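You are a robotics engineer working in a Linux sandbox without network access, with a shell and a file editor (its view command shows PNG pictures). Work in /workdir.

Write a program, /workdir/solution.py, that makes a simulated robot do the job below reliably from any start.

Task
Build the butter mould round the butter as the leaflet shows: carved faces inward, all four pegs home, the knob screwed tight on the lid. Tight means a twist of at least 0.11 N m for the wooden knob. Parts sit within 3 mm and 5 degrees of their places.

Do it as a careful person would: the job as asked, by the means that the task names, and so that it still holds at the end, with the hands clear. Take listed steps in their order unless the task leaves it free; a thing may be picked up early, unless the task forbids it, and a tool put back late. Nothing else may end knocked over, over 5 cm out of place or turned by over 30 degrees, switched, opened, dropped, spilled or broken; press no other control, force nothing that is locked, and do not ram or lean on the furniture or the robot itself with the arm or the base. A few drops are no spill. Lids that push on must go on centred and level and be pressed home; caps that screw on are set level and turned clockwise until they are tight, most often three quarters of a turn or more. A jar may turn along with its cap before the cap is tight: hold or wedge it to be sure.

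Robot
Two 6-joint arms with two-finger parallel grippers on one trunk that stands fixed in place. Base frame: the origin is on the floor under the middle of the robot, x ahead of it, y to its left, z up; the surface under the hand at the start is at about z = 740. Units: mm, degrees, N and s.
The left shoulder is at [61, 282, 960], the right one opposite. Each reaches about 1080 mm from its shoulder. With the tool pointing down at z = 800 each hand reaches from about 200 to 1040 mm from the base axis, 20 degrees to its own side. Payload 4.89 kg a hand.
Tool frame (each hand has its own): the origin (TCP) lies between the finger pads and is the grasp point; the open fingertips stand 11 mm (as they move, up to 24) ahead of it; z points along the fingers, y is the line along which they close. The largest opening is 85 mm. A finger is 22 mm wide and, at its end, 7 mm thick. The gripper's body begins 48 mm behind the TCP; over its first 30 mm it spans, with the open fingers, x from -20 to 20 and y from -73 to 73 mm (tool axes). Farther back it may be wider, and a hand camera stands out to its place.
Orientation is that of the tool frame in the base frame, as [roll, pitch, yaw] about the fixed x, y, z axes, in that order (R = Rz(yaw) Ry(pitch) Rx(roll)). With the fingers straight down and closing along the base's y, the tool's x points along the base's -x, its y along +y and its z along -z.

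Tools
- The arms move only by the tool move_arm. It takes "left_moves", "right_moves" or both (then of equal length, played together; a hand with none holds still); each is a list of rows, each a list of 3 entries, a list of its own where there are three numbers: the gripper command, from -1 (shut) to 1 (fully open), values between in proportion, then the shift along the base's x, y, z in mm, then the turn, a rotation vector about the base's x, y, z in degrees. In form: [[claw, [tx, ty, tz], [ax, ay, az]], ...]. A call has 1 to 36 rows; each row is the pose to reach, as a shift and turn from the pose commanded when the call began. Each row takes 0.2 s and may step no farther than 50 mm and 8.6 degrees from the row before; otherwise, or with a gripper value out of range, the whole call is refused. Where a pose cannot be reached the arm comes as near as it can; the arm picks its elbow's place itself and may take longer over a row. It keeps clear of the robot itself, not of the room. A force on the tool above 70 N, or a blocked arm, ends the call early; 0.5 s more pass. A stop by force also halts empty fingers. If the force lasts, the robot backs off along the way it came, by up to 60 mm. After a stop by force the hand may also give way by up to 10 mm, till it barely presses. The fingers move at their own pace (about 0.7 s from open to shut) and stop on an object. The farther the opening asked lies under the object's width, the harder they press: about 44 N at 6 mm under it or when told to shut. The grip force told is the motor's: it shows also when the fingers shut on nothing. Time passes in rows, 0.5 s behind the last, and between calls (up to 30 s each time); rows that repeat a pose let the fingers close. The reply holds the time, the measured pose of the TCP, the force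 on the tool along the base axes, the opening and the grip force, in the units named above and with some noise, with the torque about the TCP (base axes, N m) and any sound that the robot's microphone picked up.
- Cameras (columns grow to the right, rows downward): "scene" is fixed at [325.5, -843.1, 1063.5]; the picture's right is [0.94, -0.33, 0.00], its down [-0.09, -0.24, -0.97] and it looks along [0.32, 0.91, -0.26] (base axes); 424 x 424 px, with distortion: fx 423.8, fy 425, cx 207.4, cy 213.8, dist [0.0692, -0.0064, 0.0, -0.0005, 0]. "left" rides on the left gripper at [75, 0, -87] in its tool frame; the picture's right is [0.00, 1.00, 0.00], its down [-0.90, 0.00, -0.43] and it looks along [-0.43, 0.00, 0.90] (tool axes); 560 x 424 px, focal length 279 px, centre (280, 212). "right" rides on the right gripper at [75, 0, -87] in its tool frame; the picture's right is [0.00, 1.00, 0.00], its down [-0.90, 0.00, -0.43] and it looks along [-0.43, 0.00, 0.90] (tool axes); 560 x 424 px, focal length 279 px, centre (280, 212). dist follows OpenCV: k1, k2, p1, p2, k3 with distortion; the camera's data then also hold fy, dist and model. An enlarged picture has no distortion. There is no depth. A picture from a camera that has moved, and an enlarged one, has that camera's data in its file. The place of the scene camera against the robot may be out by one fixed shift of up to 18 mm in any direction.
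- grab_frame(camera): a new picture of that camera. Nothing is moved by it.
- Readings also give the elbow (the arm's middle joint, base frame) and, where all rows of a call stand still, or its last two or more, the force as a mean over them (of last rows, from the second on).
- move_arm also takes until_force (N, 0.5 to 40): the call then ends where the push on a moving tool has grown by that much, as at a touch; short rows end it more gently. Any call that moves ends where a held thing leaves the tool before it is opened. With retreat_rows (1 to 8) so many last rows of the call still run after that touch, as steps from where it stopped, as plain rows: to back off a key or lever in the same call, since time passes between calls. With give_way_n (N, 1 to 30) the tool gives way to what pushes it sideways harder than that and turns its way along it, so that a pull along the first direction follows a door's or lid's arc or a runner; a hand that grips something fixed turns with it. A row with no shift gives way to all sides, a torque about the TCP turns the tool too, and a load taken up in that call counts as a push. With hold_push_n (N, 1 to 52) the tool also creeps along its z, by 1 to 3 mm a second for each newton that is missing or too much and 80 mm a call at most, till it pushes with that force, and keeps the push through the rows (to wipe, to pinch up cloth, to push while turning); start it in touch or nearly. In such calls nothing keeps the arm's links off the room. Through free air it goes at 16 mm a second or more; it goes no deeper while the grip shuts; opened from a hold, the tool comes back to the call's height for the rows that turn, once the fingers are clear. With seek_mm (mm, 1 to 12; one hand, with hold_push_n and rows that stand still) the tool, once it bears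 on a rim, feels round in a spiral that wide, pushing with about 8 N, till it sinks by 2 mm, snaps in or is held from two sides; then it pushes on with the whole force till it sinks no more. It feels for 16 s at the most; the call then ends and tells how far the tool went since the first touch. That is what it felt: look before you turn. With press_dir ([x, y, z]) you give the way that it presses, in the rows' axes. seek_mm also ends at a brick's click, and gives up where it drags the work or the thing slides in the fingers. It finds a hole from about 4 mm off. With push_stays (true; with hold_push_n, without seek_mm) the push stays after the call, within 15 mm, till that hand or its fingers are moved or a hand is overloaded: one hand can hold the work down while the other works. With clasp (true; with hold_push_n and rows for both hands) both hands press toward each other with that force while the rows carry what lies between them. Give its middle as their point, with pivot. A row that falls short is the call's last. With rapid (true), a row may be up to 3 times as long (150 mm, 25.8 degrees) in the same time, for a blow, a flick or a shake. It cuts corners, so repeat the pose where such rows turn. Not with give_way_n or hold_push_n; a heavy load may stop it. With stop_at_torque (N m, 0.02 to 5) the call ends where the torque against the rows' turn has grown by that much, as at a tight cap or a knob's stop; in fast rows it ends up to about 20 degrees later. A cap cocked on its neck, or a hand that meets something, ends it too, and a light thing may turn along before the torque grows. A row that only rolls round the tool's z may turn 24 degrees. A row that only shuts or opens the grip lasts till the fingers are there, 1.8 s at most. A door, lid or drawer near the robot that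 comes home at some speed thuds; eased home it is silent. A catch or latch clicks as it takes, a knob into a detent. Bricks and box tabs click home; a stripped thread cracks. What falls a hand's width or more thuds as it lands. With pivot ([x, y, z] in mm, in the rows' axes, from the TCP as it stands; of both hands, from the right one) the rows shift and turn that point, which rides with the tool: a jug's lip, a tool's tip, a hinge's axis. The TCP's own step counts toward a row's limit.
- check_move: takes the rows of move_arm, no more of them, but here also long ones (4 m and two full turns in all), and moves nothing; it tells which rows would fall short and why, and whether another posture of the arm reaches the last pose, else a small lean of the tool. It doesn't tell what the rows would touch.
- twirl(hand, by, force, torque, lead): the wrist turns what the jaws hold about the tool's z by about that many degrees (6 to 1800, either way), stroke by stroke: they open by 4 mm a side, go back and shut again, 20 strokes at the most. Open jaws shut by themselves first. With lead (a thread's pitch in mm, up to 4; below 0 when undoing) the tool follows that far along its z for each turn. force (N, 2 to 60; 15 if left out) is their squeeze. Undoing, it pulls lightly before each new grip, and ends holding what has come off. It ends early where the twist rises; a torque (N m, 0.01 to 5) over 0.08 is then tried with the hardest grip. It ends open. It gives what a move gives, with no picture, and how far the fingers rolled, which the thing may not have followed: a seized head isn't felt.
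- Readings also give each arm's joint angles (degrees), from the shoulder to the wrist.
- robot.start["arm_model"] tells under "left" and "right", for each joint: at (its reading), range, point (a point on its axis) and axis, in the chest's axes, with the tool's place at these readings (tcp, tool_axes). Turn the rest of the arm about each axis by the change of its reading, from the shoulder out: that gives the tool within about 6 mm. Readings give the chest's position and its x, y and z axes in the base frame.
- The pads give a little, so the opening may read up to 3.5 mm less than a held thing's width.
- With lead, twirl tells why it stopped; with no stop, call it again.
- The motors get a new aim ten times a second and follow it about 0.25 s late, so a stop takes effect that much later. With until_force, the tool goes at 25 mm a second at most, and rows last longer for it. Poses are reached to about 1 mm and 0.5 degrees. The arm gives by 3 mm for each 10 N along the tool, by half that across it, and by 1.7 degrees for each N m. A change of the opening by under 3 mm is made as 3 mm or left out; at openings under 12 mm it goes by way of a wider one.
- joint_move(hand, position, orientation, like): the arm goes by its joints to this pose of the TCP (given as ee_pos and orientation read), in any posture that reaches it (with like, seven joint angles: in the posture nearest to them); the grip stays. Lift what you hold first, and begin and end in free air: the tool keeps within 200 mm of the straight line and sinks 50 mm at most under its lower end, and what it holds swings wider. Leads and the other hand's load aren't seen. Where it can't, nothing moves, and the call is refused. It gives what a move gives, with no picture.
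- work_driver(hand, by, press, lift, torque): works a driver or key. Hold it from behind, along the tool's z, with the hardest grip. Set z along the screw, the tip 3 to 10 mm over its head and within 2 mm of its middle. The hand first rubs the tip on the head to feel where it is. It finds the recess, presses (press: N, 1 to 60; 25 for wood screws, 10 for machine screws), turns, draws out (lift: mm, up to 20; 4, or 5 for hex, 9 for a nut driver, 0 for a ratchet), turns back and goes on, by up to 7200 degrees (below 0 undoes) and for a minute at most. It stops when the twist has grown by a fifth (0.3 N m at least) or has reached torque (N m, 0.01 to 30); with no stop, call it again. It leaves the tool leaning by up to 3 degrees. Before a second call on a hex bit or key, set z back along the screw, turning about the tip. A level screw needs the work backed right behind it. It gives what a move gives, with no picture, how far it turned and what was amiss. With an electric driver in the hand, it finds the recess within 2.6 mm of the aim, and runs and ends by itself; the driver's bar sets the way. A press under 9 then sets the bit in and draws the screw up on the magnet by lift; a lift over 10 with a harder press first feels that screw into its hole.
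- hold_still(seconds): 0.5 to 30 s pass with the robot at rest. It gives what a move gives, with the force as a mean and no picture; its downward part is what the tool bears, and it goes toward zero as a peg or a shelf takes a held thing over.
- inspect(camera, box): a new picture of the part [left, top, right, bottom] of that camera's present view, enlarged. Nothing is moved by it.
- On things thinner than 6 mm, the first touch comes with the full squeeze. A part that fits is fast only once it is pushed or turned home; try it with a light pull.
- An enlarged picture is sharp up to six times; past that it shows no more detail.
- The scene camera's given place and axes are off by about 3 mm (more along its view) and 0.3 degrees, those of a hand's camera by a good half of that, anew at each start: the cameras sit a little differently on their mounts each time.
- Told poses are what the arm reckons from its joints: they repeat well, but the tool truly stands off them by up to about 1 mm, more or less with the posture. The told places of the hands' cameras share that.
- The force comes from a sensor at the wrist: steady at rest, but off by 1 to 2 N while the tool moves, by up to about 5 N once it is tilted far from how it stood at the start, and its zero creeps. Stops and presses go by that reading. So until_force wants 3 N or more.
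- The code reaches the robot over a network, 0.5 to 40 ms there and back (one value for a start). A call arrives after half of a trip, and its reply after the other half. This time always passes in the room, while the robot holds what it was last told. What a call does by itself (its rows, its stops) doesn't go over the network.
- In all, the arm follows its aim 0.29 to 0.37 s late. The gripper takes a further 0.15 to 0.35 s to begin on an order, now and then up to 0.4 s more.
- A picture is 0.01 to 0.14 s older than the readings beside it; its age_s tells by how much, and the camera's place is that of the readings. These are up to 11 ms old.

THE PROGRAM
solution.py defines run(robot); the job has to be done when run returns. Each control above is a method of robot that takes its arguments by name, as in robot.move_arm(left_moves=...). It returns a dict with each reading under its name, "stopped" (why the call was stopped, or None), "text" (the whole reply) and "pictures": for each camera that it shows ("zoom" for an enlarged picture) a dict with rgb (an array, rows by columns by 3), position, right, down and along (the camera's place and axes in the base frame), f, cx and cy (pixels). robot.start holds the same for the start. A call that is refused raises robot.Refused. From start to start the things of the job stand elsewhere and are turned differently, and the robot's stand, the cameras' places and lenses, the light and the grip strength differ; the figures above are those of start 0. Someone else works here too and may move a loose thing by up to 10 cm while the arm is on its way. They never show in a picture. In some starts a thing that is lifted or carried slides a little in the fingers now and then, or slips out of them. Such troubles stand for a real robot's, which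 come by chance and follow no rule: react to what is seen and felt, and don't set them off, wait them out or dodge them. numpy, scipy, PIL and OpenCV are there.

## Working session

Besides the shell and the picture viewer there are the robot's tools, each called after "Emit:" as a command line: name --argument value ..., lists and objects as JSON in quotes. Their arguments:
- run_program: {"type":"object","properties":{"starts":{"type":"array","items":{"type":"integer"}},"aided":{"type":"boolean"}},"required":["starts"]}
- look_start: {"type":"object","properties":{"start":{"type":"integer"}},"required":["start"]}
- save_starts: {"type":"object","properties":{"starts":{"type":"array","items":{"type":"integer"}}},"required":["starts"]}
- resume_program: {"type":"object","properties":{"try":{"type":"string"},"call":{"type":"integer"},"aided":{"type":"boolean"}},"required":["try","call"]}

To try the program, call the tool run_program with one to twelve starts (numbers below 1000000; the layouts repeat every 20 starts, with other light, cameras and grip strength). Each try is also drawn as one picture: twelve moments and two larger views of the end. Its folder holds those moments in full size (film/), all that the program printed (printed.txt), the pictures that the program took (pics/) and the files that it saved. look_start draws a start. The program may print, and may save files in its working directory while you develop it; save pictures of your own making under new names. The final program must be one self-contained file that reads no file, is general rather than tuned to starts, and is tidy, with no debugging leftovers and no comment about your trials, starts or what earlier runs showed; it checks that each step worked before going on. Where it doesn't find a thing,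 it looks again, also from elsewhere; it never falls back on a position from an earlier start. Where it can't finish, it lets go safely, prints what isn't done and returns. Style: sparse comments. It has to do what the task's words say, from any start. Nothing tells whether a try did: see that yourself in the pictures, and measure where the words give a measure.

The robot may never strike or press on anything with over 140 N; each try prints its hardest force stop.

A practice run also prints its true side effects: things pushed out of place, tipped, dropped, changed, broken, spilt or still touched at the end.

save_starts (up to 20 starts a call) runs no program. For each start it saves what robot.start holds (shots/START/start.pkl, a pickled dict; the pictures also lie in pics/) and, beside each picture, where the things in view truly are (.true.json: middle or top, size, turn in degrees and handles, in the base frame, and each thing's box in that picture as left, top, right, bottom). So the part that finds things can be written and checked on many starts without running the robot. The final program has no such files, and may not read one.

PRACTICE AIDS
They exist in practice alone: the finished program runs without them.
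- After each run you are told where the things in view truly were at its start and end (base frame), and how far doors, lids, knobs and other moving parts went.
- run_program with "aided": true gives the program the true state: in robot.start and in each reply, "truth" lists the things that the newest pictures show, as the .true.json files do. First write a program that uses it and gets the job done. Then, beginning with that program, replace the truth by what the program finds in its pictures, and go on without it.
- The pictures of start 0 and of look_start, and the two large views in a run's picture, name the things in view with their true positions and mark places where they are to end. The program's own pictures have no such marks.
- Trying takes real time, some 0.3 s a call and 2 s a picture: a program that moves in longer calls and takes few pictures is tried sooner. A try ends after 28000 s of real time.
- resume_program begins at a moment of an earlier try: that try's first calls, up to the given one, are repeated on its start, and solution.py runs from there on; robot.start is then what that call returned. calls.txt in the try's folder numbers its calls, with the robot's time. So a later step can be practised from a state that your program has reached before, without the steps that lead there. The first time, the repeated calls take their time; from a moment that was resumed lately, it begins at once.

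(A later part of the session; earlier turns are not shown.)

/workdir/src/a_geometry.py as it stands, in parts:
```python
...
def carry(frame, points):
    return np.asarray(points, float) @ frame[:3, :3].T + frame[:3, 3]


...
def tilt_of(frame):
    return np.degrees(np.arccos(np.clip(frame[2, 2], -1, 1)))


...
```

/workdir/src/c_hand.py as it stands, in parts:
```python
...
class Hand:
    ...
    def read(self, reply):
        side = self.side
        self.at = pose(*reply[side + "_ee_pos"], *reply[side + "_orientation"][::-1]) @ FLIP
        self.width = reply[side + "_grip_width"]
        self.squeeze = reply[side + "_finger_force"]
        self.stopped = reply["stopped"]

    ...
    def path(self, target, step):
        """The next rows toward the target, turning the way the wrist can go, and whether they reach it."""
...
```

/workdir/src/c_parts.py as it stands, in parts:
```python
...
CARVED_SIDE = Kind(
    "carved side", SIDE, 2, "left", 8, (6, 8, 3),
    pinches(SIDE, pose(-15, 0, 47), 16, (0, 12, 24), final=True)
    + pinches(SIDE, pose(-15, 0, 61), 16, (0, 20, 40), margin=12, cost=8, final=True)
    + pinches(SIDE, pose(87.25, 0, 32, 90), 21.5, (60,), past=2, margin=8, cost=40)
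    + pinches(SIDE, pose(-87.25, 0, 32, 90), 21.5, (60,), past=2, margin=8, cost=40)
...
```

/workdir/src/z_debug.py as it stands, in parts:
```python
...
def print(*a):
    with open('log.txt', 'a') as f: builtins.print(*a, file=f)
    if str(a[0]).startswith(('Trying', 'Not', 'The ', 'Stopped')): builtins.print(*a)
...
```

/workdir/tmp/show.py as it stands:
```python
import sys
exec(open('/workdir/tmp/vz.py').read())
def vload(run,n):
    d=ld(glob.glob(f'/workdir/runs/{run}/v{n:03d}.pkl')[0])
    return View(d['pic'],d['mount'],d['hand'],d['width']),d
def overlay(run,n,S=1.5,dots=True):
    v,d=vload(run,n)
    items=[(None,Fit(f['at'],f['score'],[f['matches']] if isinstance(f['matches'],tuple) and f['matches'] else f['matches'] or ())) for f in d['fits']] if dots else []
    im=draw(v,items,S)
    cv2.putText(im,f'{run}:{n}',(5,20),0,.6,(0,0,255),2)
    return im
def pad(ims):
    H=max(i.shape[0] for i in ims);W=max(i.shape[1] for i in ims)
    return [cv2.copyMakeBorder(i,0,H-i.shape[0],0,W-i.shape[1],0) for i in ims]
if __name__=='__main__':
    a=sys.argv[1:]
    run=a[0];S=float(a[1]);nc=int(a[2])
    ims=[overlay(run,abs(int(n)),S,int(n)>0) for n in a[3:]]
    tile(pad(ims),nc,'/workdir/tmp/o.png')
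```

View /workdir/runs/035_start20/film.png

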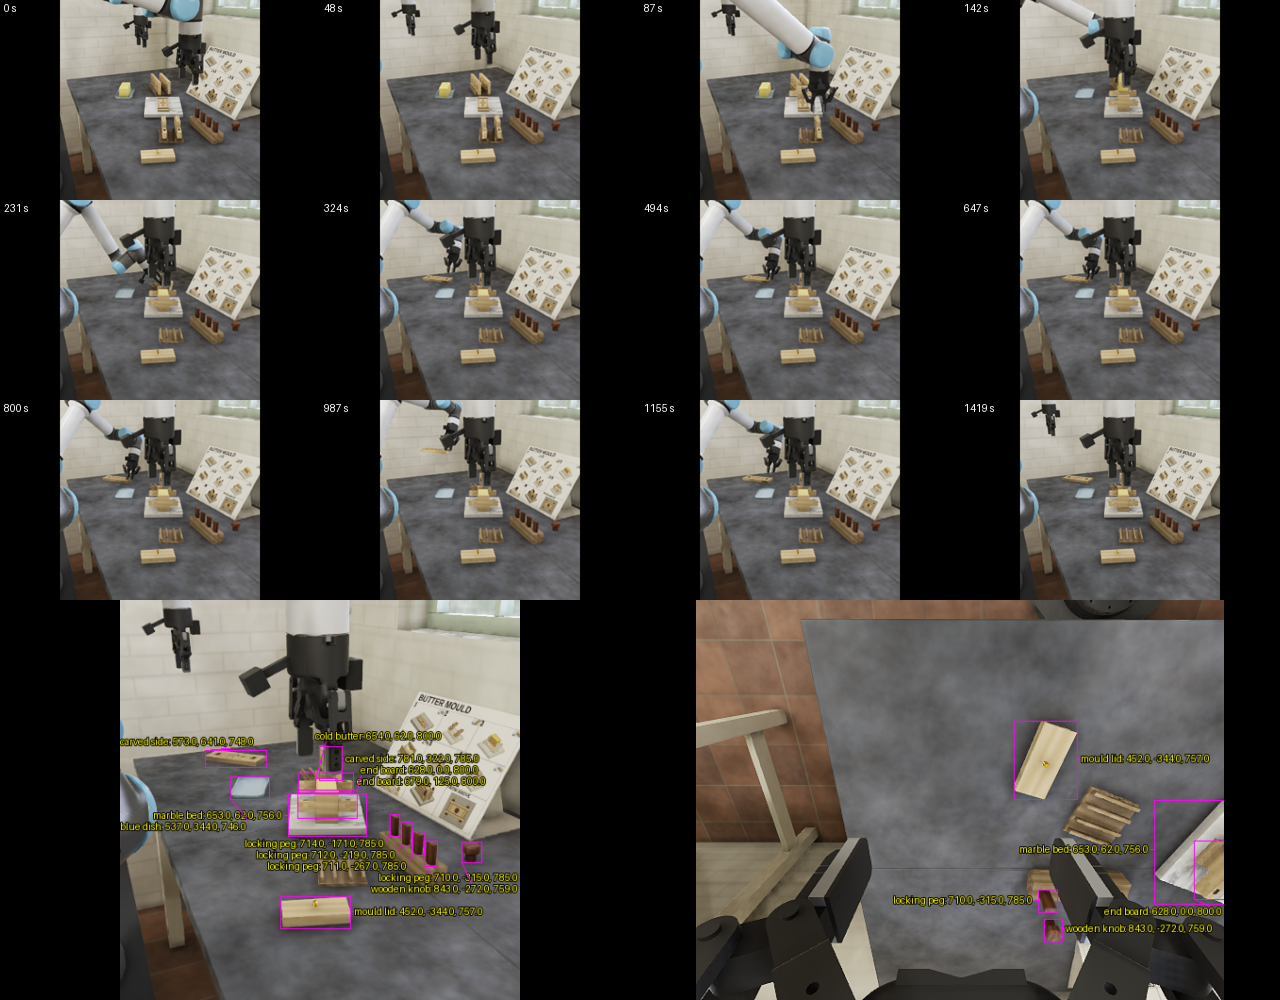

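```bash
cd /workdir; cat tmp/plan0.py | head -40; cat > tmp/t1.py <<'EOF'
import sys; sys.path.insert(0,'/workdir')
src=''.join(open(f'/workdir/src/{n}.py').read() for n in 'a_geometry b_vision c_parts c_hand d_job'.split()); exec(src)
np.set_printoptions(precision=1,suppress=True,linewidth=200)
for k,g in enumerate(CARVED_SIDE.grips):
    if g.final: continue
    out=[]
    for rest in CARVED_SIDE.rests:
        t=rest@g.frame
        pts=carry(t,g.sweep)
        out.append('tilt %3.0f low %5.1f'%(tilt_of(t),pts[:,2].min()))
    print(k,g.width,g.frame[:3,3],out)
EOF
python3 tmp/t1.py; grep -n -E "plan |put down|leads|Trying|INJ" runs/035_start18/log.txt | cut -c1-200 | awk '/INJ/{f=1} f' | head -50
```

```text
import sys,pickle,json,glob,time,types
sys.path.insert(0,'/workdir')
from solution import *
from builtins import print
np.set_printoptions(precision=1,suppress=True,linewidth=200)
TN={'end board':END_BOARD,'cold butter':COLD_BUTTER,'carved side':CARVED_SIDE,'locking peg':LOCKING_PEG,'mould lid':MOULD_LID,'wooden knob':WOODEN_KNOB}
def things(s):
    seen={}
    for f in glob.glob(f'/workdir/shots/{s}/pics/*.true.json'):
        for t in json.load(open(f))['things']: seen[(t['name'],tuple(t['centre']))]=t
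    return list(seen.values())
def mkjob(s):
    r=types.SimpleNamespace(start=pickle.load(open(f'/workdir/shots/{s}/start.pkl','rb')))
    job=Job(r); T=things(s)
    b=[t for t in T if t['name']=='marble bed'][0]; job.bed=pose(*b['centre'][:2],TABLE,b['yaw'])
    return job,T
if __name__=='__main__':
  for s in range(20):
    job,T=mkjob(s); o=[]; t0=time.time()
    def step(name,kind,place,final=None):
        tr=job.trails[kind]
        if not tr.leads: tr.leads=[pose(*t['centre'][:2],kind.stored[2,3],t['yaw']) for t in T if TN.get(t['name']) is kind]
        dl={(h,g):job.delivery(h,kind,g,lambda:place)[0] for h in job.hands.values() for g in kind.grips}
        job.take_turn=lambda h:h
        for tw in ((UPRIGHT,HALF_TURN) if kind is CARVED_SIDE else (UPRIGHT,)):
            keep=list(tr.leads); job.carved_way=lambda at:at@tw
            p=job.choose(kind,dl)
            if tw is UPRIGHT and kind is CARVED_SIDE: tr.leads=keep
            if not p.hand: o.append(name+':NONE')
            elif p.hand.side!=kind.side or tilt_of(p.grip.frame)>1 or p.grip.cost: o.append('%s:%s w%d l%.0f c%.0f'%(name,p.hand.side[0],p.grip.width,tilt_of(p.grip.frame),p.cost))
        job.pieces[name]=Piece(kind,place if final is None else final)
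    for sx in (1,-1): step('end %+d'%sx,END_BOARD,pose(68*sx,0,22))
    step('butter',COLD_BUTTER,pose(z=32.5))
    for sy in (1,-1):
        step('side %+d'%sy,CARVED_SIDE,pose(0,83*sy,22,0 if sy>0 else 180),pose(0,36*sy,22,0 if sy>0 else 180))
        for lean,y in ((13,65),(20,43)):
            f=job.bed@pose(0,sy*(y+19),24,roll=-sy*lean)@pose(z=22)
            c=[min(h.strain(f@pose(yaw=w)) for w in (90,-90)) for h in job.hands.values()]
            if min(c)>=BLOCKED: o.append('push%d/%d:NONE %s'%(sy,lean,np.array(c)))
    for sx,sy in sorted(itertools.product((1,-1),repeat=2),key=lambda g:-carry(job.bed,(68*g[0],150*g[1],0))[0]):
20 21.5 [ 87.2 -24.3  46. ] ['tilt  60 low  -0.6', 'tilt  60 low  -0.6', 'tilt 150 low -246.6', 'tilt  30 low   6.0']
21 21.5 [-87.2  24.3  46. ] ['tilt  60 low  -0.6', 'tilt  60 low  -0.6', 'tilt  30 low   6.0', 'tilt 150 low -246.6']
22 21.5 [87.2 24.3 46. ] ['tilt  60 low  24.5', 'tilt  60 low  24.5', 'tilt  30 low   6.0', 'tilt 150 low -246.6']
23 21.5 [-87.3 -24.3  46. ] ['tilt  60 low  24.5', 'tilt  60 low  24.5', 'tilt 150 low -246.6', 'tilt  30 low   6.0']
24 21.5 [-87.2 -24.3  46. ] ['tilt  60 low  -0.6', 'tilt  60 low  -0.6', 'tilt 150 low -246.6', 'tilt  30 low   6.0']
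25 21.5 [87.3 24.3 46. ] ['tilt  60 low  -0.6', 'tilt  60 low  -0.6', 'tilt  30 low   6.0', 'tilt 150 low -246.6']
26 21.5 [-87.2  24.3  46. ] ['tilt  60 low  24.5', 'tilt  60 low  24.5', 'tilt  30 low   6.0', 'tilt 150 low -246.6']
27 21.5 [ 87.2 -24.3  46. ] ['tilt  60 low  24.5', 'tilt  60 low  24.5', 'tilt 150 low -246.6', 'tilt  30 low   6.0']
28 75 [ 0.  -9.7 37.5] ['tilt  90 low -38.0', 'tilt  90 low -38.0', 'tilt 180 low -241.7', 'tilt   0 low   3.0']
29 75 [ 0.   9.7 37.5] ['tilt  90 low -38.0', 'tilt  90 low -38.0', 'tilt   0 low   3.0', 'tilt 180 low -241.7']
30 75 [ 0.   9.7 37.5] ['tilt  90 low -38.0', 'tilt  90 low -38.0', 'tilt   0 low   3.0', 'tilt 180 low -241.7']
31 75 [-0.  -9.7 37.5] ['tilt  90 low -38.0', 'tilt  90 low -38.0', 'tilt 180 low -241.7', 'tilt   0 low   3.0']
99:    INJECTED DROP carved side [592.7 252.4 850.2 -89.8  18.9] call 104
100:Trying again: the carved side slipped out of the fingers
108:    leads [558.1 233.6 757.4  98.4  86.2] err [0.8 0.6 0.9] yaw -5.6 tilt 86 [648.6 236.  748.4  90.8   0. ] err [0.6 1.  0.9] yaw -0.2 tilt 0
112:    plan 27 left [648.6 236.  748.4 -89.2   0. ] direct True grip 15 w 16 lean 0 tilt 0
119:    INJECTED DROP carved side [636.8 238.9 804.7 -89.2   2.9] call 128
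120:Trying again: the carved side slipped out of the fingers
128:    leads [649.5 243.8 773.8  91.2 110.5] err [-0.4  0.5 -0.4] yaw 0.2 tilt 111 [558.  233.1 757.1  96.3  86.1] err [-0.3  0.1  0.6] yaw -7.7 tilt 86
130:    plan 187 left [558.  233.1 757.1  96.3  86.1] direct False grip 23 w 21.5 lean 60 tilt 26
137:    put down at [ 481.8  498.9  740.  -135.     0. ] hand [526.3 577.7 786.1 135.   60. ]
150:    plan 5 left [481.8 498.9 740.   45.    0. ] direct True grip 4 w 16 lean 0 tilt 0
205:    leads [649.7 243.7 773.9 -88.9 110.5] err [-0.2  0.5 -0.3] yaw 0.1 tilt 111
207:    plan 191 left [649.7 243.7 773.9 -88.9 110.5] direct False grip 25 w 21.5 lean 60 tilt 51
208:Trying again: the left arm cannot reach its place
216:    leads [649.6 243.7 773.8 -88.8 110.5] err [-0.3  0.5 -0.3] yaw 0.2 tilt 111
218:    plan 212 left [719.8 245.2 747.5 -88.8  69.5] direct False grip 22 w 21.5 lean 60 tilt 9
224:    put down at [424.7 478.7 740.   -0.    0. ] hand [512.  503.4 786.5  90.   60. ]
237:    plan 5 left [424.7 478.7 740.  180.    0. ] direct True grip 5 w 16 lean 0 tilt 0
243:Trying again: the carved side slipped out of the fingers
251:    leads [389.8 414.8 748.  154.4  90. ] err [-0.   0.3  0. ] yaw -51.6 tilt 90
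253:    plan 272 left [389.8 414.8 748.  154.4  90. ] direct False grip 20 w 21.5 lean 60 tilt 30
260:    put down at [305.1 568.9 748.  -73.9  90. ] hand [399.2 539.7 772.5  45.   30. ]
269:    plan 126 left [305.1 568.9 748.  -73.9  90. ] direct False grip 20 w 21.5 lean 60 tilt 30
275:    put down at [305.1 568.9 748.  -73.9  90. ] hand [399.3 539.8 772.2  45.   30. ]
283:    plan 126 left [305.1 568.9 748.  -73.9  90. ] direct False grip 20 w 21.5 lean 60 tilt 30
289:    put down at [305.1 568.9 748.  -73.9  90. ] hand [399.  539.5 772.5  45.   30. ]
297:    plan 126 left [305.1 568.9 748.  -73.9  90. ] direct False grip 20 w 21.5 lean 60 tilt 30
303:Trying again: the carved side slipped out of the fingers
311:    leads [305.5 569.5 748.   38.1  90. ] err [-0.3  0.3  0. ] yaw 83.1 tilt 90
313:    plan 204 left [305.5 569.5 748.   38.1  90. ] direct False grip 25 w 21.5 lean 60 tilt 30
320:    put down at [313.4 372.3 748.  135.   90. ] hand [284.2 466.5 772.3  45.   30. ]
329:    plan 126 left [313.4 372.3 748.  135.   90. ] direct False grip 25 w 21.5 lean 60 tilt 30
335:Trying again: the carved side slipped out of the fingers
343:    leads [ 314.1  372.6  754.  -125.6   89.5] err [0.  0.7 0.3] yaw -81.6 tilt 90
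345:    plan 307 left [ 314.1  372.6  754.  -125.6   89.5] direct False grip 20 w 21.5 lean 60 tilt 30
352:Trying again: the carved side slipped out of the fingers
360:    leads [316.6 366.5 754.2  58.   89.4] err [0.3 0.7 0.6] yaw -81.0 tilt 90
362:    plan 220 left [316.6 366.5 754.2  58.   89.4] direct False grip 21 w 21.5 lean 60 tilt 30
369:    put down at [432.2 626.  748.  135.   90. ] hand [526.3 596.7 772.7  45.   30. ]
378:    plan 126 left [432.2 626.  748.  135.   90. ] direct False grip 21 w 21.5 lean 60 tilt 30
384:    put down at [432.2 626.  748.  135.   90. ] hand [526.3 596.7 772.6  45.   30. ]
392:    plan 126 left [432.2 626.  748.  135.   90. ] direct False grip 21 w 21.5 lean 60 tilt 30
398:    put down at [432.2 626.  748.  135.   90. ] hand [526.8 597.2 772.4  45.   30. ]
406:    plan 126 left [432.2 626.  748.  135.   90. ] direct False grip 21 w 21.5 lean 60 tilt 30
412:    put down at [432.2 626.  748.  135.   90. ] hand [526.7 597.1 772.7  45.   30. ]
420:    plan 126 left [432.2 626.  748.  135.   90. ] direct False grip 21 w 21.5 lean 60 tilt 30
426:    put down at [432.2 626.  748.  135.   90. ] hand [526.5 596.9 772.1  45.   30. ]
434:    plan 126 left [432.2 626.  748.  135.   90. ] direct False grip 21 w 21.5 lean 60 tilt 30
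440:    put down at [432.2 626.  748.  135.   90. ] hand [526.4 596.8 772.2  45.   30. ]
447:Trying again: the carved side could not be gripped as the mould needs it
450:    plan 126 left [432.2 626.  748.  135.   90. ] direct False grip 21 w 21.5 lean 60 tilt 30
```

```bash
cd /workdir; sed -n '205,258p;297,303p;329,368p' runs/035_start18/log.txt | grep -v "^  view" | cut -c1-200
```

```text
    leads [649.7 243.7 773.9 -88.9 110.5] err [-0.2  0.5 -0.3] yaw 0.1 tilt 111
> choose left t=428 call 225 real 1140
    plan 191 left [649.7 243.7 773.9 -88.9 110.5] direct False grip 25 w 21.5 lean 60 tilt 51
Trying again: the left arm cannot reach its place
> add_side left -1 t=447 call 235 real 1184
> survey left t=447 call 235 real 1184
    search 0.91
    leads [649.6 243.7 773.8 -88.8 110.5] err [-0.3  0.5 -0.3] yaw 0.2 tilt 111
> choose left t=464 call 243 real 1227
    plan 212 left [719.8 245.2 747.5 -88.8  69.5] direct False grip 22 w 21.5 lean 60 tilt 9
    fit SIDE   0.82/171 d [ 0.  -0.1  0.   0.  -0.  -0. ] err [-0.3  0.3 -0.3] yaw 0.1 tilt 111
    feel short 0.7  off [-0.3  0.3  0.6] F [-0.2, -0.4, 1.7] call 248
    grip 0.0 -> w 21.6 ff 28.7
> set_aside left t=482 call 251 real 1269
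    put down at [424.7 478.7 740.   -0.    0. ] hand [512.  503.4 786.5  90.   60. ]
    feel short 0.2  off [-0.2  0.4  0.2] F [-0.4, -0.6, -0.2] call 254
    fit SIDE   0.82/80 d [ 0.   0.   1.8 -0.   0.   0. ] err [-0.5  0.9  0.8] yaw -0.1 tilt 180
    fit SIDE   0.91/80 d [ 0.9 -0.   0.2 -0.  -0.3  0. ] err [-0.5 -0.  -1. ] yaw -0.1 tilt 180
    feel short 0.0  off [0.2 0.5 0. ] F [-0.1, -1.1, -0.3] call 258
    feel short 13.0 STOP off [ 0.5  0.2 13. ] F [0.2, -1.0, 1.8] call 259
    grip 29.5 -> w 30.0 ff 0.0
> choose left t=506 call 261 real 1344
    fit CARVED_FACE 0.17/248 d [0.2 0.5 0.3 0.  0.  0. ] 
    fit CARVED_FACE 0.72/248 d [-0.2 -0.4 -0.2  0.   0.  -0. ] 
    plan 5 left [424.7 478.7 740.  180.    0. ] direct True grip 5 w 16 lean 0 tilt 0
    fit SIDE   0.97/62 d [-0.1  0.2  0.   0.   0.  -0. ] err [-0.4  0.9  0.5] yaw -0.0 tilt 180
    feel short 0.0  off [0.2 0.1 0. ] F [-0.1, -0.1, 0.8] call 276
    grip 0.0 -> w 16.0 ff 28.9
    !! call 280 t 535.1 move_arm ['heard: thud', 'stopped in row 4 (left hand): the held thing left the tool; the commanded pose is now the measured one'] 0.0 85.3
Trying again: the carved side slipped out of the fingers
> add_side left -1 t=536 call 281 real 1424
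> survey left t=536 call 281 real 1424
    search 0.90
    leads [389.8 414.8 748.  154.4  90. ] err [-0.   0.3  0. ] yaw -51.6 tilt 90
> choose left t=552 call 289 real 1479
    plan 272 left [389.8 414.8 748.  154.4  90. ] direct False grip 20 w 21.5 lean 60 tilt 30
    feel short 0.2  off [-0.1 -0.   0.2] F [0.2, 0.2, 0.9] call 291
    fit SIDE   0.89/147 d [ 0.2 -0.3 -0.   0.  -0.  -0. ] err [0.1 0.  0. ] yaw -51.6 tilt 90
    feel short 0.1  off [-0.1 -0.3  0.2] F [0.4, -0.1, 0.6] call 295
    grip 0.0 -> w 21.6 ff 29.0
    plan 126 left [305.1 568.9 748.  -73.9  90. ] direct False grip 20 w 21.5 lean 60 tilt 30
    fit SIDE   0.87/146 d [ 0.   0.   0.   0.  -0.   0.1] err [-0.4  0.4  0. ] yaw -28.8 tilt 90
    feel short -0.0  off [ 0.1 -0.2  0. ] F [1.3, -0.4, 0.6] call 342
    grip 0.0 -> w 21.6 ff 28.6
    !! call 345 t 650.9 move_arm ['stopped in row 4 (left hand): the held thing left the tool; the commanded pose is now the measured one'] 0.0 85.3
Trying again: the carved side slipped out of the fingers
    plan 126 left [313.4 372.3 748.  135.   90. ] direct False grip 25 w 21.5 lean 60 tilt 30
    fit SIDE   0.54/145 d [-0.1 -0.3  0.   0.  -0.   0.6] err [ 0.8  1.5 -6. ] yaw 0.6 tilt 90
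    feel short 0.3  off [0.1 0.8 0. ] F [0.4, -0.8, 0.9] call 377
    grip 0.0 -> w 22.1 ff 29.2
    !! call 379 t 721.9 move_arm ['stopped in row 3 (left hand): the held thing left the tool; the commanded pose is now the measured one'] 0.0 85.3
Trying again: the carved side slipped out of the fingers
> add_side left -1 t=723 call 380 real 1942
> survey left t=723 call 380 real 1942
    search 0.87
    leads [ 314.1  372.6  754.  -125.6   89.5] err [0.  0.7 0.3] yaw -81.6 tilt 90
> choose left t=742 call 390 real 1987
    plan 307 left [ 314.1  372.6  754.  -125.6   89.5] direct False grip 20 w 21.5 lean 60 tilt 30
    feel short 0.1  off [-0.3 -0.1  0.1] F [-0.1, -0.1, 1.0] call 392
    fit SIDE   0.97/146 d [-0.  -0.2  0.   0.  -0.  -0. ] err [0.  0.5 0.3] yaw -81.6 tilt 90
    feel short 0.5  off [0.2 0.5 0.3] F [1.1, -0.9, 1.2] call 396
    grip 0.0 -> w 21.6 ff 29.2
    !! call 399 t 766.5 move_arm ['stopped in row 1 (left hand): the held thing left the tool; the commanded pose is now the measured one'] 0.0 85.3
Trying again: the carved side slipped out of the fingers
> add_side left -1 t=767 call 400 real 2038
> survey left t=767 call 400 real 2038
    search 0.88
    leads [316.6 366.5 754.2  58.   89.4] err [0.3 0.7 0.6] yaw -81.0 tilt 90
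> choose left t=787 call 410 real 2090
    plan 220 left [316.6 366.5 754.2  58.   89.4] direct False grip 21 w 21.5 lean 60 tilt 30
    feel short 0.2  off [-0.1  0.1  0.2] F [0.3, -0.3, 0.3] call 412
    fit SIDE   0.97/146 d [-0.  -0.3  0.   0.   0.  -0. ] err [0.3 0.4 0.6] yaw -81.0 tilt 90
    feel short 0.2  off [-0.  -0.2  0.3] F [0.3, -0.1, 0.4] call 416
    grip 0.0 -> w 21.6 ff 28.8
> set_aside left t=813 call 419 real 2142
```

```bash
cd /workdir; for s in 19 21; do echo == $s; grep -n -E "plan |put down|leads|Trying|INJ|!!" runs/035_start$s/log.txt | cut -c1-200 | awk '/INJ/{f=1} f' | awk '{k=$0; sub(/^[0-9]+:/,"",k); k=substr(k,1,26); if (c[k]++<2 || /slipped|!!/) print}' | head -40; done
```

```text
== 19
99:    INJECTED DROP carved side [644.5 272.  813.5 -90.2   6.2] call 104
100:Trying again: the carved side slipped out of the fingers
108:    leads [639.7 274.2 757.4  89.7  56.6] err [0.  1.2 0. ] yaw -0.3 tilt 56 [703.1 265.4 750.2  89.8  16. ] err [0.4 0.3 0.2] yaw -0.2 tilt 17
110:    plan 84 left [703.1 265.4 750.2  89.8  16. ] direct False grip 15 w 16 lean 0 tilt 16
116:    put down at [ 504.5  582.   740.  -135.     0. ] hand [493.9 571.4 825.   45.    0. ]
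128:    plan 7 left [504.5 582.  740.   45.    0. ] direct True grip 4 w 16 lean 0 tilt 0
133:    !! call 151 t 277.3 move_arm ['heard: thud'] 40.7 85.3
136:    INJECTED DROP carved side [504.  589.5 831.9  45.3   2.3] call 152
137:Trying again: the carved side slipped out of the fingers
145:    leads [ 495.1  583.9  740.  -132.2    0. ] err [0.1 0.9 0.5] yaw -0.2 tilt 0
151:    plan 16 left [495.1 583.9 740.   47.8   0. ] direct True grip 4 w 16 lean 0 tilt 0
213:    leads
220:    leads [637.5 275.  768.6 -67.3  90. ] err [-0.   1.   0.6] yaw 22.7 tilt 90
222:    plan 187 left [637.5 275.  768.6 -67.3  90. ] direct False grip 24 w 21.5 lean 60 tilt 30
229:    put down at [372.9 435.4 748.  -73.9  90. ] hand [343.6 529.5 772.   45.   30. ]
238:    plan 126 left [372.9 435.4 748.  -73.9  90. ] direct False grip 24 w 21.5 lean 60 tilt 30
244:    put down at [372.9 435.4 748.  -73.9  90. ] hand [344.1 530.  772.4  45.   30. ]
252:    plan 126 left [372.9 435.4 748.  -73.9  90. ] direct False grip 24 w 21.5 lean 60 tilt 30
== 21
99:    INJECTED DROP carved side [ 615.9  336.   831.  -101.9   11.1] call 104
100:Trying again: the carved side slipped out of the fingers
108:    leads [ 613.4  322.   757.6 -102.7   57.1] err [-0.9  0.2  0. ] yaw 0.3 tilt 56 [675.1 305.5 750.3  77.4  16.2] err [-0.7  0.4  0.3] yaw 0.4 tilt 17
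110:    plan 84 left [675.1 305.5 750.3  77.4  16.2] direct False grip 14 w 16 lean 0 tilt 16
116:    put down at [430.9 616.  740.  135.    0. ] hand [441.7 605.2 824.8 135.    0. ]
125:    plan 2 left [430.9 616.  740.  -45.    0. ] direct True grip 5 w 16 lean 0 tilt 0
132:    INJECTED DROP carved side [445.5 622.  820.  -43.6  14.4] call 146
133:Trying again: the carved side slipped out of the fingers
141:    leads [447.7 617.8 740.  -50.3   0. ] err [-0.3 -0.2  0.5] yaw 0.7 tilt 0 [614.1 322.8 768.6 108.9  88.4] err [0.8 0.8 1.6] yaw 31.9 tilt 90
145:    plan 11 left [447.7 617.8 740.  -50.3   0. ] direct True grip 5 w 16 lean 0 tilt 0
212:    leads [612.8 322.  768.6 100.4  90. ] err [-0.6 -0.2  0.6] yaw 23.4 tilt 90
214:    plan 181 left [612.8 322.  768.6 100.4  90. ] direct False grip 21 w 21.5 lean 60 tilt 30
221:    put down at [407.6 590.3 748.  135.   90. ] hand [501.7 561.  772.8  45.   30. ]
230:    plan 126 left [407.6 590.3 748.  135.   90. ] direct False grip 21 w 21.5 lean 60 tilt 30
236:    put down at [407.6 590.3 748.  135.   90. ] hand [502.  561.4 772.3  45.   30. ]
244:    plan 126 left [407.6 590.3 748.  135.   90. ] direct False grip 21 w 21.5 lean 60 tilt 30
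268:    !! call 289 t 542.2 move_arm ['stopped in row 8 (left hand): the held thing left the tool; the commanded pose is now the measured one'] 0.0 85.3
269:Trying again: the carved side slipped out of the fingers
277:    leads [405.8 589.4 748.  -49.7  90. ] err [-1.3 -0.5  0. ] yaw -3.7 tilt 90
279:    plan 210 left [405.8 589.4 748.  -49.7  90. ] direct False grip 31 w 75 lean 90 tilt 0
285:    put down at [ 570.2  645.   748.  -118.9   90. ] hand [607.7 645.4 758.1  90.    0. ]
293:    plan 126 left [ 570.2  645.   748.  -118.9   90. ] direct False grip 20 w 21.5 lean 60 tilt 30
300:    put down at [301.2 503.5 748.  -73.9  90. ] hand [395.  473.9 772.2  45.   30. ]
309:    plan 126 left [301.2 503.5 748.  -73.9  90. ] direct False grip 20 w 21.5 lean 60 tilt 30
315:    put down at [301.2 503.5 748.  -73.9  90. ] hand [395.2 474.1 772.5  45.   30. ]
323:    plan 126 left [301.2 503.5 748.  -73.9  90. ] direct False grip 20 w 21.5 lean 60 tilt 30
572:    !! call 612 t 1027.7 move_arm ['stopped in row 3 (left hand): the held thing left the tool; the commanded pose is now the measured one'] 0.0 85.3
573:Trying again: the carved side slipped out of the fingers
581:    leads [301.  501.4 748.  122.9  90. ] err [-0.8 -0.9  0. ] yaw -12.1 tilt 90
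583:    plan 243 left [301.  501.4 748.  122.9  90. ] direct False grip 25 w 21.5 lean 60 tilt 30
590:    put down at [539.8 532.3 748.  135.   90. ] hand [510.1 626.  772.1  45.   30. ]
599:    plan 126 left [539.8 532.3 748.  135.   90. ] direct False grip 25 w 21.5 lean 60 tilt 30
605:    put down at [539.8 532.3 748.  135.   90. ] hand [510.5 626.4 772.4  45.   30. ]
613:    plan 126 left [539.8 532.3 748.  135.   90. ] direct False grip 25 w 21.5 lean 60 tilt 30
646:    !! call 693 t 1167.6 move_arm ['heard: thud', 'stopped in row 4 (left hand): the held thing left the tool; the commanded pose is now the measured one'] 0.0 85.3
647:Trying again: the carved side slipped out of the fingers
655:    leads [537.4 529.  748.  -80.3  90. ] err [-0.7  0.1  0. ] yaw -36.3 tilt 90
657:    plan 227 left [537.4 529.  748.  -80.3  90. ] direct False grip 29 w 75 lean 90 tilt 0
663:    put down at [454.7 415.  748.  180.   90. ] hand [454.9 452.5 757.7  -0.    0. ]
671:    plan 127 left [454.7 415.  748.  180.   90. ] direct False grip 25 w 21.5 lean 60 tilt 30
```

```bash
cd /workdir; awk '/INJECTED DROP peg/{f=1} f' runs/035_start22/log.txt | grep -v -E "^  view|fit (BED|END|SIDE|BUTTER)|^    end" | cut -c1-230 | head -150
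```

```text
    INJECTED DROP peg [ 769.6 -267.7  820.1   86.9   17.2] call 209
Trying again: the peg slipped out of the fingers
> add_peg right -1 -1 t=354 call 209 real 953
> choose right t=354 call 209 real 953
    plan 8 right [ 811.2 -184.   747.    93.4    0. ] direct True grip 4 w 11 lean 12 tilt 12
    fit PEG    0.69/92 d [-1.1  1.1  0.   0.   0.  -4.6] err [0.1 1.  0.5] yaw -1.2 tilt 0
    feel short 0.1  off [-0.  -0.   0.1] F [-0.4, -0.1, -0.1] call 216
    grip 0.0 -> w 11.2 ff 41.6
    !! call 220 t 371.9 move_arm ['heard: thud'] 84.9 36.0
    grip 36.0 -> w 36.0 ff 0.1
    grip 0.0 -> w 0.0 ff 33.4
    INJECTED DROP peg [ 772.5 -145.1  832.8   93.6   22.5] call 221
Trying again: the peg slipped out of the fingers
> add_peg right -1 -1 t=373 call 221 real 1008
> choose right t=373 call 221 real 1008
    plan 8 right [ 810.3 -232.5  747.    93.     0. ] direct True grip 4 w 11 lean 12 tilt 12
    fit PEG    0.68/92 d [-0.8  1.1  0.   0.   0.  -2.5] err [-0.5  0.6  0.5] yaw 0.5 tilt 0
    feel short 0.4  off [0.5 0.  0.4] F [-0.1, 0.1, 0.1] call 227
    grip 0.0 -> w 11.2 ff 42.4
    grip 36.0 -> w 36.0 ff 0.1
    grip 0.0 -> w 0.0 ff 33.3
    INJECTED DROP peg [ 833.1 -218.5  808.6   90.2    6.8] call 232
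Trying again: the peg slipped out of the fingers
> add_peg right -1 -1 t=387 call 232 real 1049
> survey right t=387 call 232 real 1049
    search 0.81 0.71 0.71 0.68
    leads [ 714.5 -240.6  745.5   61.8   90. ] err [ 0.4  0.3 -0.5] yaw 82.8 tilt 90 [ 855.  -229.6  751.   -95.    90. ] err [-0.4  0.1  0. ] yaw -0.0 tilt 90 [ 710.9 -326.5  745.5  -98.2   90. ] err [-0.1  0.6 -0.5] yaw -35.2 ti
> choose right t=406 call 242 real 1125
    plan 15 right [ 809.8 -134.   746.6   91.4    1.6] direct True grip 5 w 11 lean 12 tilt 10
    fit PEG    0.62/84 d [-0.1 -0.2  0.   0.   0.  -1.8] err [-0.1  0.8  0.1] yaw -0.4 tilt 0
    feel short -0.1  off [ 0.5 -0.3 -0.1] F [-1.6, -0.4, 0.6] call 248
    grip 0.0 -> w 11.2 ff 42.3
    fit PEG    0.50/91 d [-0.  -0.   0.2 -0.   0.   0. ] err [-0.8  0.  -0.8] yaw -0.0 tilt 2
    fit PEG    0.64/90 d [ 0.9 -0.  -1.4 -0.  -1.1  0. ] err [ 1.4 -0.3 -2. ] yaw -0.0 tilt 2
    feel short 24.4 STOP off [ 0.5  0.5 24.4] F [-0.1, -0.8, 2.0] call 256
    !! call 257 t 456.0 move_arm ['the right tool went since the first touch: [-1.8, 2.6, -32.7]', 'stopped in row 3 (right hand): it sank and bears again, or is held from two sides; the commanded pose is now the measured one'] 84
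    grip 22.0 -> w 22.0 ff 0.0
> review right 0 t=458 call 259 real 1273
    fit PEG    0.78/49 d [ 0.2 -1.6  0.   0.   0.   1. ] err [-0.4 -0.3  0.3] yaw 0.9 tilt 0
> add_peg right -1 1 t=462 call 263 real 1283
> survey right t=462 call 263 real 1283
    search 0.80 0.72 0.72
    leads [ 714.5 -240.4  745.5 -141.4   90. ] err [ 0.2  0.5 -0.5] yaw 59.6 tilt 90 [ 855.  -229.8  751.   -95.2   90. ] err [-0.5 -0.1  0. ] yaw -0.2 tilt 90 [ 711.  -326.1  745.5  -89.1   90. ] err [ 0.1  0.7 -0.5] yaw -26.1 ti
> choose right t=479 call 272 real 1337
    plan 60 right [ 711.  -326.1  745.5  -89.1   90. ] direct True grip 32 w 22 lean 55 tilt 35
Trying again: the right arm cannot reach its place
> add_peg right -1 1 t=506 call 282 real 1404
> survey right t=506 call 282 real 1404
    search 0.71 0.77 0.00
    leads [ 714.9 -241.6  745.5  -95.    90. ] err [ 0.2 -0.6 -0.5] yaw -74.0 tilt 90 [ 710.9 -326.1  745.5 -167.3   90. ] err [ 0.2  0.4 -0.5] yaw 75.7 tilt 90
> choose right t=524 call 291 real 1468
    plan 113 right [ 710.9 -326.1  745.5 -167.3   90. ] direct False grip 62 w 22 lean 90 tilt 0
    fit PEG    0.80/107 d [ 0.3 -0.4  0.   0.   0.   0.2] err [ 0.5  0.  -0.5] yaw 76.0 tilt 90
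    feel short -0.4  off [ 0.3 -0.2 -0.4] F [-0.6, 0.0, 0.5] call 296
    grip 0.0 -> w 22.0 ff 41.8
> set_aside right t=549 call 299 real 1530
    put down at [ 507.5 -406.1  745.5 -118.9   90. ] hand [ 559.6 -406.1  765.1   -0.     0. ]
    fit PEG    0.75/108 d [ 0.  -0.  -1.3 -0.  -0.   0. ] err [ 0.1 -0.1 -0.5] yaw 76.4 tilt 90
    fit PEG    0.81/108 d [ 1.1 -0.  -2.7 -0.  -0.1  0. ] err [ 1.3 -0.1 -1.9] yaw -88.4 tilt 90
    feel short 0.4  off [0.1 0.1 0.4] F [-0.4, 0.2, -0.3] call 305
    feel short 11.5 STOP off [ 0.1 -0.1 11.5] F [-0.1, -0.2, 0.2] call 306
    grip 33.0 -> w 32.9 ff 0.0
> choose right t=564 call 308 real 1577
    plan 35 right [ 507.5 -406.1  745.5 -118.9   90. ] direct True grip 34 w 22 lean 45 tilt 45
    feel short -0.4  off [ 0.1 -0.4 -0.4] F [-1.4, 1.6, -0.5] call 311
    fit PEG    0.82/102 d [-2.4 -0.6  0.   0.   0.  -0.1] err [-0.5 -0.7 -0.5] yaw -28.9 tilt 90
    feel short 0.1  off [ 0.  -0.3  0.2] F [-1.4, 1.2, -1.1] call 315
    grip 0.0 -> w 22.0 ff 41.3
    feel short -0.1  off [-0.6  0.  -0.1] F [0.5, 1.1, -0.3] call 320
    fit PEG    0.58/97 d [ 0.   0.   1.7  0.  -0.  -0. ] err [ 0.3 -1.4  0.3] yaw -0.4 tilt 0
    fit PEG    0.81/99 d [-0.1  0.  -1.4  0.  -5.  -0. ] err [ 1.   3.2 -0. ] yaw -0.4 tilt 0
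> review right t=593 call 322 real 1651
    fit PEG    0.90/26 d [-1.1 -0.3  0.   0.   0.  -0.4] err [ 0.8 -0.5  0.3] yaw 0.4 tilt 0
    feel short -0.3  off [ 0.4 -0.3 -0.3] F [0.4, 0.8, -0.4] call 329
    fit PEG    0.76/99 d [-0.  -0.  -0.9 -0.   0.   0. ] err [ 0.9  4.  -0.5] yaw -0.6 tilt 5
    fit PEG    0.77/98 d [-0.6 -0.  -0.3 -0.  -0.   0. ] err [ 0.7  3.2 -0.4] yaw -0.6 tilt 5
    feel short 24.6 STOP off [ 0.5 -0.2 24.6] F [0.4, 1.8, 1.1] call 333
    !! call 334 t 631.9 move_arm ['the right tool went since the first touch: [0.2, -0.6, -2.1]'] 84.9 22.0
    fit PEG    0.71/98 d [ 0.   0.  -0.3 -0.  -0.   0. ] err [ 1.1  5.8 -0.8] yaw -0.1 tilt 11
    fit PEG    0.82/97 d [-0.5  0.   1.8  0.   2.8  0. ] err [ 0.7  2.5 -0.5] yaw -0.1 tilt 11
> review right t=635 call 338 real 1834
    fit PEG    0.91/19 d [-1.1  1.3  0.   0.   0.   0.2] err [ 1.6 -1.   0.3] yaw 1.7 tilt 0
    feel short -0.1  off [ 0.2  0.4 -0.1] F [0.4, 1.0, -0.1] call 345
    fit PEG    0.76/97 d [ 0.  -0.   0.7 -0.  -0.   0. ] err [0.5 2.5 0.8] yaw -0.1 tilt 8
    fit PEG    0.77/97 d [ 0.3 -0.   0.6 -0.   0.4  0. ] err [0.6 2.6 0.8] yaw -0.1 tilt 8
    feel short 24.0 STOP off [ 0.8 -0.  24. ] F [0.7, 1.5, 2.2] call 349
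    !! call 350 t 673.6 move_arm ['the right tool went since the first touch: [-0.7, 1.7, -1.7]'] 84.9 22.0
    fit PEG    0.78/97 d [ 0.  -0.   1.3 -0.  -0.   0. ] err [ 0.3  4.1 -0.3] yaw 0.1 tilt 14
    fit PEG    0.81/97 d [ 2.3 -0.   1.1 -0.   4.1  0. ] err [ 0.2  3.7 -0.3] yaw 0.1 tilt 14
> review right t=677 call 354 real 1977
    fit PEG    0.97/18 d [-0.5  1.3  0.   0.   0.   0.3] err [ 1.7 -0.2  0.3] yaw 2.0 tilt 0
    feel short 0.1  off [0.4 0.2 0.1] F [0.4, 0.7, -0.2] call 361
    fit PEG    0.81/97 d [ 0.  -0.  -0.1 -0.  -0.   0. ] err [0.2 3.8 0.2] yaw -0.1 tilt 9
    fit PEG    0.83/95 d [ 1.3 -0.  -0.6 -0.   2.   0. ] err [0.3 4.1 0.1] yaw -0.1 tilt 9
    feel short 24.3 STOP off [ 0.3 -0.3 24.3] F [1.0, 2.4, 1.4] call 365
    !! call 366 t 715.9 move_arm ['the right tool went since the first touch: [-0.2, -1.2, -1.8]'] 84.9 22.0
    fit PEG    0.76/97 d [ 0.   0.   0.1  0.  -0.   0. ] err [0.8 4.2 0.5] yaw 0.2 tilt 13
    fit PEG    0.83/95 d [ 3.6  0.  -1.3 -0.   5.3  0. ] err [0.9 5.  0.3] yaw 0.2 tilt 13
> review right t=719 call 370 real 2126
    fit PEG    0.95/18 d [ 0.1 -1.1  0.   0.   0.  -0.3] err [ 2.1 -0.2  0.3] yaw 1.7 tilt 0
    feel short -0.2  off [ 0.2 -0.3 -0.2] F [0.6, 0.8, -0.6] call 377
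    fit PEG    0.84/95 d [-0.  -0.  -0.1 -0.   0.   0. ] err [0.7 5.3 0.2] yaw 0.0 tilt 8
    fit PEG    0.84/94 d [ 0.5 -0.  -0.  -0.   1.2  0. ] err [0.6 5.1 0.2] yaw 0.0 tilt 8
    feel short 24.4 STOP off [ 0.2 -0.9 24.4] F [0.6, 2.4, 1.1] call 381
    !! call 382 t 758.5 move_arm ['the right tool went since the first touch: [-0.4, 1.5, -1.1]'] 84.9 22.0
    fit PEG    0.76/95 d [ 0.  -0.   0.1 -0.  -0.   0. ] err [ 1.3  7.2 -0.7] yaw -0.1 tilt 13
    fit PEG    0.82/95 d [ 2.7 -0.   0.3 -0.   5.3  0. ] err [ 1.2  6.2 -0.6] yaw -0.1 tilt 13
> review right t=762 call 386 real 2293
    fit PEG    0.92/19 d [-0.1 -0.1  0.   0.   0.  -0.1] err [ 2.  -0.3  0.3] yaw 1.6 tilt 0
    feel short 0.4  off [0.3 0.4 0.4] F [0.9, 1.0, -0.9] call 393
    fit PEG    0.84/95 d [ 0.  -0.   0.1 -0.  -0.   0. ] err [0.7 6.  0.8] yaw -0.5 tilt 8
    fit PEG    0.85/95 d [ 0.8 -0.   0.1 -0.   1.4  0. ] err [0.7 5.9 0.9] yaw -0.5 tilt 8
    feel short 25.3 STOP off [ 0.8 -0.6 25.3] F [0.7, 1.8, 1.2] call 397
    !! call 398 t 801.5 move_arm ['the right tool went since the first touch: [0.1, -0.9, -1.9]'] 84.9 22.0
    fit PEG    0.80/95 d [ 0.   0.   0.6  0.  -0.  -0. ] err [1.  5.9 1.1] yaw 0.3 tilt 9
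    fit PEG    0.80/95 d [ 0.8  0.   0.2  0.   1.1 -0. ] err [1.  6.1 1.1] yaw 0.3 tilt 9
> review right t=805 call 402 real 2486
    fit PEG    0.95/19 d [ 0.1  0.1  0.   0.   0.  -0. ] err [ 2.2 -0.1  0.3] yaw 1.6 tilt 0
    feel short 0.1  off [ 0.2 -0.1  0.1] F [0.9, 0.3, -0.4] call 409
    fit PEG    0.80/95 d [ 0.  -0.   0.5 -0.  -0.   0. ] err [0.7 6.1 0.6] yaw -0.0 tilt 9
    fit PEG    0.83/95 d [ 1.4 -0.   0.2 -0.   1.9  0. ] err [0.7 6.3 0.8] yaw -0.0 tilt 9
    feel short 25.3 STOP off [ 0.7 -0.7 25.3] F [-0.3, 0.8, 2.1] call 413
    !! call 414 t 844.2 move_arm ['the right tool went since the first touch: [-0.9, 1.0, -1.1]'] 84.9 22.0
Trying again: the peg does not go into its place
> add_peg right -1 1 t=846 call 416 real 2673
> set_aside right t=846 call 416 real 2673
    put down at [ 507.5 -406.1  745.5 -118.9   90. ] hand [ 568.3 -406.   771.5   -0.1   30.6]
    feel short -0.4  off [ 0.1 -0.2 -0.4] F [-0.8, 0.7, -0.7] call 420
    fit PEG    0.66/90 d [-0.  -0.  -1.5 -0.   0.   0. ] err [ 0.4 -0.2 -8.1] yaw 66.1 tilt 99
    fit PEG    0.76/95 d [-2.4 -0.1  0.3 -0.  -0.8  0. ] err [-0.3 -0.2 -5.6] yaw 12.8 tilt 99
    feel short 0.2  off [0.1 0.1 0.2] F [-1.3, 0.7, -1.0] call 424
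    feel short 15.1 STOP off [ 0.3  0.1 15.1] F [-0.8, 0.9, -0.4] call 425
    grip 33.0 -> w 32.9 ff 0.0
> choose right t=873 call 427 real 2785
    plan 35 right [ 507.5 -406.1  745.5 -118.9   90. ] direct True grip 34 w 22 lean 45 tilt 45
    feel short -0.1  off [ 0.4 -0.1 -0.1] F [-1.9, 1.2, -0.6] call 430
    fit PEG    0.75/102 d [-0.  -0.2  0.   0.   0.  -0.2] err [-1.1 -0.3 -0.5] yaw -29.0 tilt 90
    feel short 0.2  off [0.1 0.  0.2] F [-0.9, 0.8, -1.5] call 434
    grip 0.0 -> w 22.0 ff 41.8
    feel short -0.3  off [ 0.1  0.1 -0.3] F [0.4, 0.5, -1.1] call 439
    fit PEG    0.63/97 d [ 0.  -0.   1.1 -0.  -0.   0. ] err [-0.3  0.   0.7] yaw -0.1 tilt 0
    fit PEG    0.75/97 d [ 0.5 -0.  -0.5 -0.  -1.8  0. ] err [0.1 2.4 0.6] yaw -0.1 tilt 0
> review right t=901 call 441 real 2897
    fit PEG    0.90/22 d [ 0.1 -1.5  0.   0.   0.  -0.5] err [ 1.4 -0.7  0.3] yaw 0.1 tilt 0
    feel short -0.4  off [ 0.2 -0.6 -0.4] F [0.3, 0.9, -0.7] call 448
    fit PEG    0.81/97 d [ 0.   0.  -0.3  0.  -0.  -0. ] err [ 0.7  2.  -0.2] yaw -0.0 tilt 2
    fit PEG    0.82/97 d [-0.5 -0.  -1.  -0.  -1.8  0. ] err [ 0.9  3.  -0.3] yaw -0.0 tilt 2
    feel short 24.5 STOP off [ 0.4 -0.5 24.5] F [0.8, 1.8, 0.9] call 452
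    !! call 453 t 939.7 move_arm ['the right tool went since the first touch: [0.0, -1.1, -2.1]'] 84.9 22.0
    fit PEG    0.72/97 d [-0.  -0.   0.5 -0.   0.   0. ] err [ 0.4  3.7 -0. ] yaw -0.4 tilt 10
```

```bash
cd /workdir; grep -n -E "^  view|fit BED" runs/035_start22/log.txt | awk '/t=5(8|9)[0-9] /{f=1} f' | head -14 | cut -c1-160; n=$(grep -E "^  view" runs/035_start22/log.txt | awk '/call 322 /{print $2; exit}'); echo $n; python3 tmp/show.py 035_start22 1.2 2 $n $((n+1)) $((n+2)) $((n+3))
```

```text
311:  view 57 t=593 call 322 right at [784.2 -60.9 917.5  81.6  44.8] w 22.0 ff 41.7 f 279
314:    fit BED    0.96/15 d [-0.4  0.   0.   0.   0.  -0. ] err [ 0.8 -0.6  0.2] yaw -0.1 tilt 0
316:  view 58 t=600 call 326 right at [726.6  19.2 955.3  -8.1   0.4] w 22.0 ff 41.5 f 279
317:    fit BED    0.87/142 d [-0.1  0.3  0.   0.   0.  -0. ] err [ 0.5 -0.9  0.2] yaw -0.1 tilt 0
326:  view 59 t=610 call 331 right at [785.2 -62.2 918.7  81.4  40.1] w 22.0 ff 41.4 f 279
329:    fit BED    0.98/20 d [-0.3  0.   0.   0.   0.  -0. ] err [ 0.8 -0.9  0.2] yaw -0.2 tilt 0
332:  view 60 t=635 call 338 right at [785.  -62.1 918.9  81.9  40.1] w 22.0 ff 41.8 f 279
335:    fit BED    0.97/20 d [-0.1  0.   0.   0.   0.  -0. ] err [ 0.6 -0.9  0.2] yaw -0.2 tilt 0
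337:  view 61 t=642 call 342 right at [726.5  19.3 955.3  -7.7   0.3] w 22.0 ff 41.7 f 279
338:    fit BED    0.86/142 d [-0.   0.1  0.   0.   0.   0. ] err [ 0.5 -1.   0.2] yaw -0.1 tilt 0
347:  view 62 t=652 call 347 right at [784.7 -61.1 917.7  81.9  42.9] w 22.0 ff 41.4 f 279
350:    fit BED    0.96/17 d [-0.3  0.   0.   0.   0.  -0. ] err [ 0.8 -1.   0.2] yaw -0.1 tilt 0
353:  view 63 t=677 call 354 right at [784.7 -62.1 918.3  82.1  42.7] w 22.0 ff 41.7 f 279
356:    fit BED    0.93/18 d [-0.4  0.   0.   0.   0.  -0. ] err [ 0.9 -1.   0.2] yaw -0.2 tilt 0
57
```

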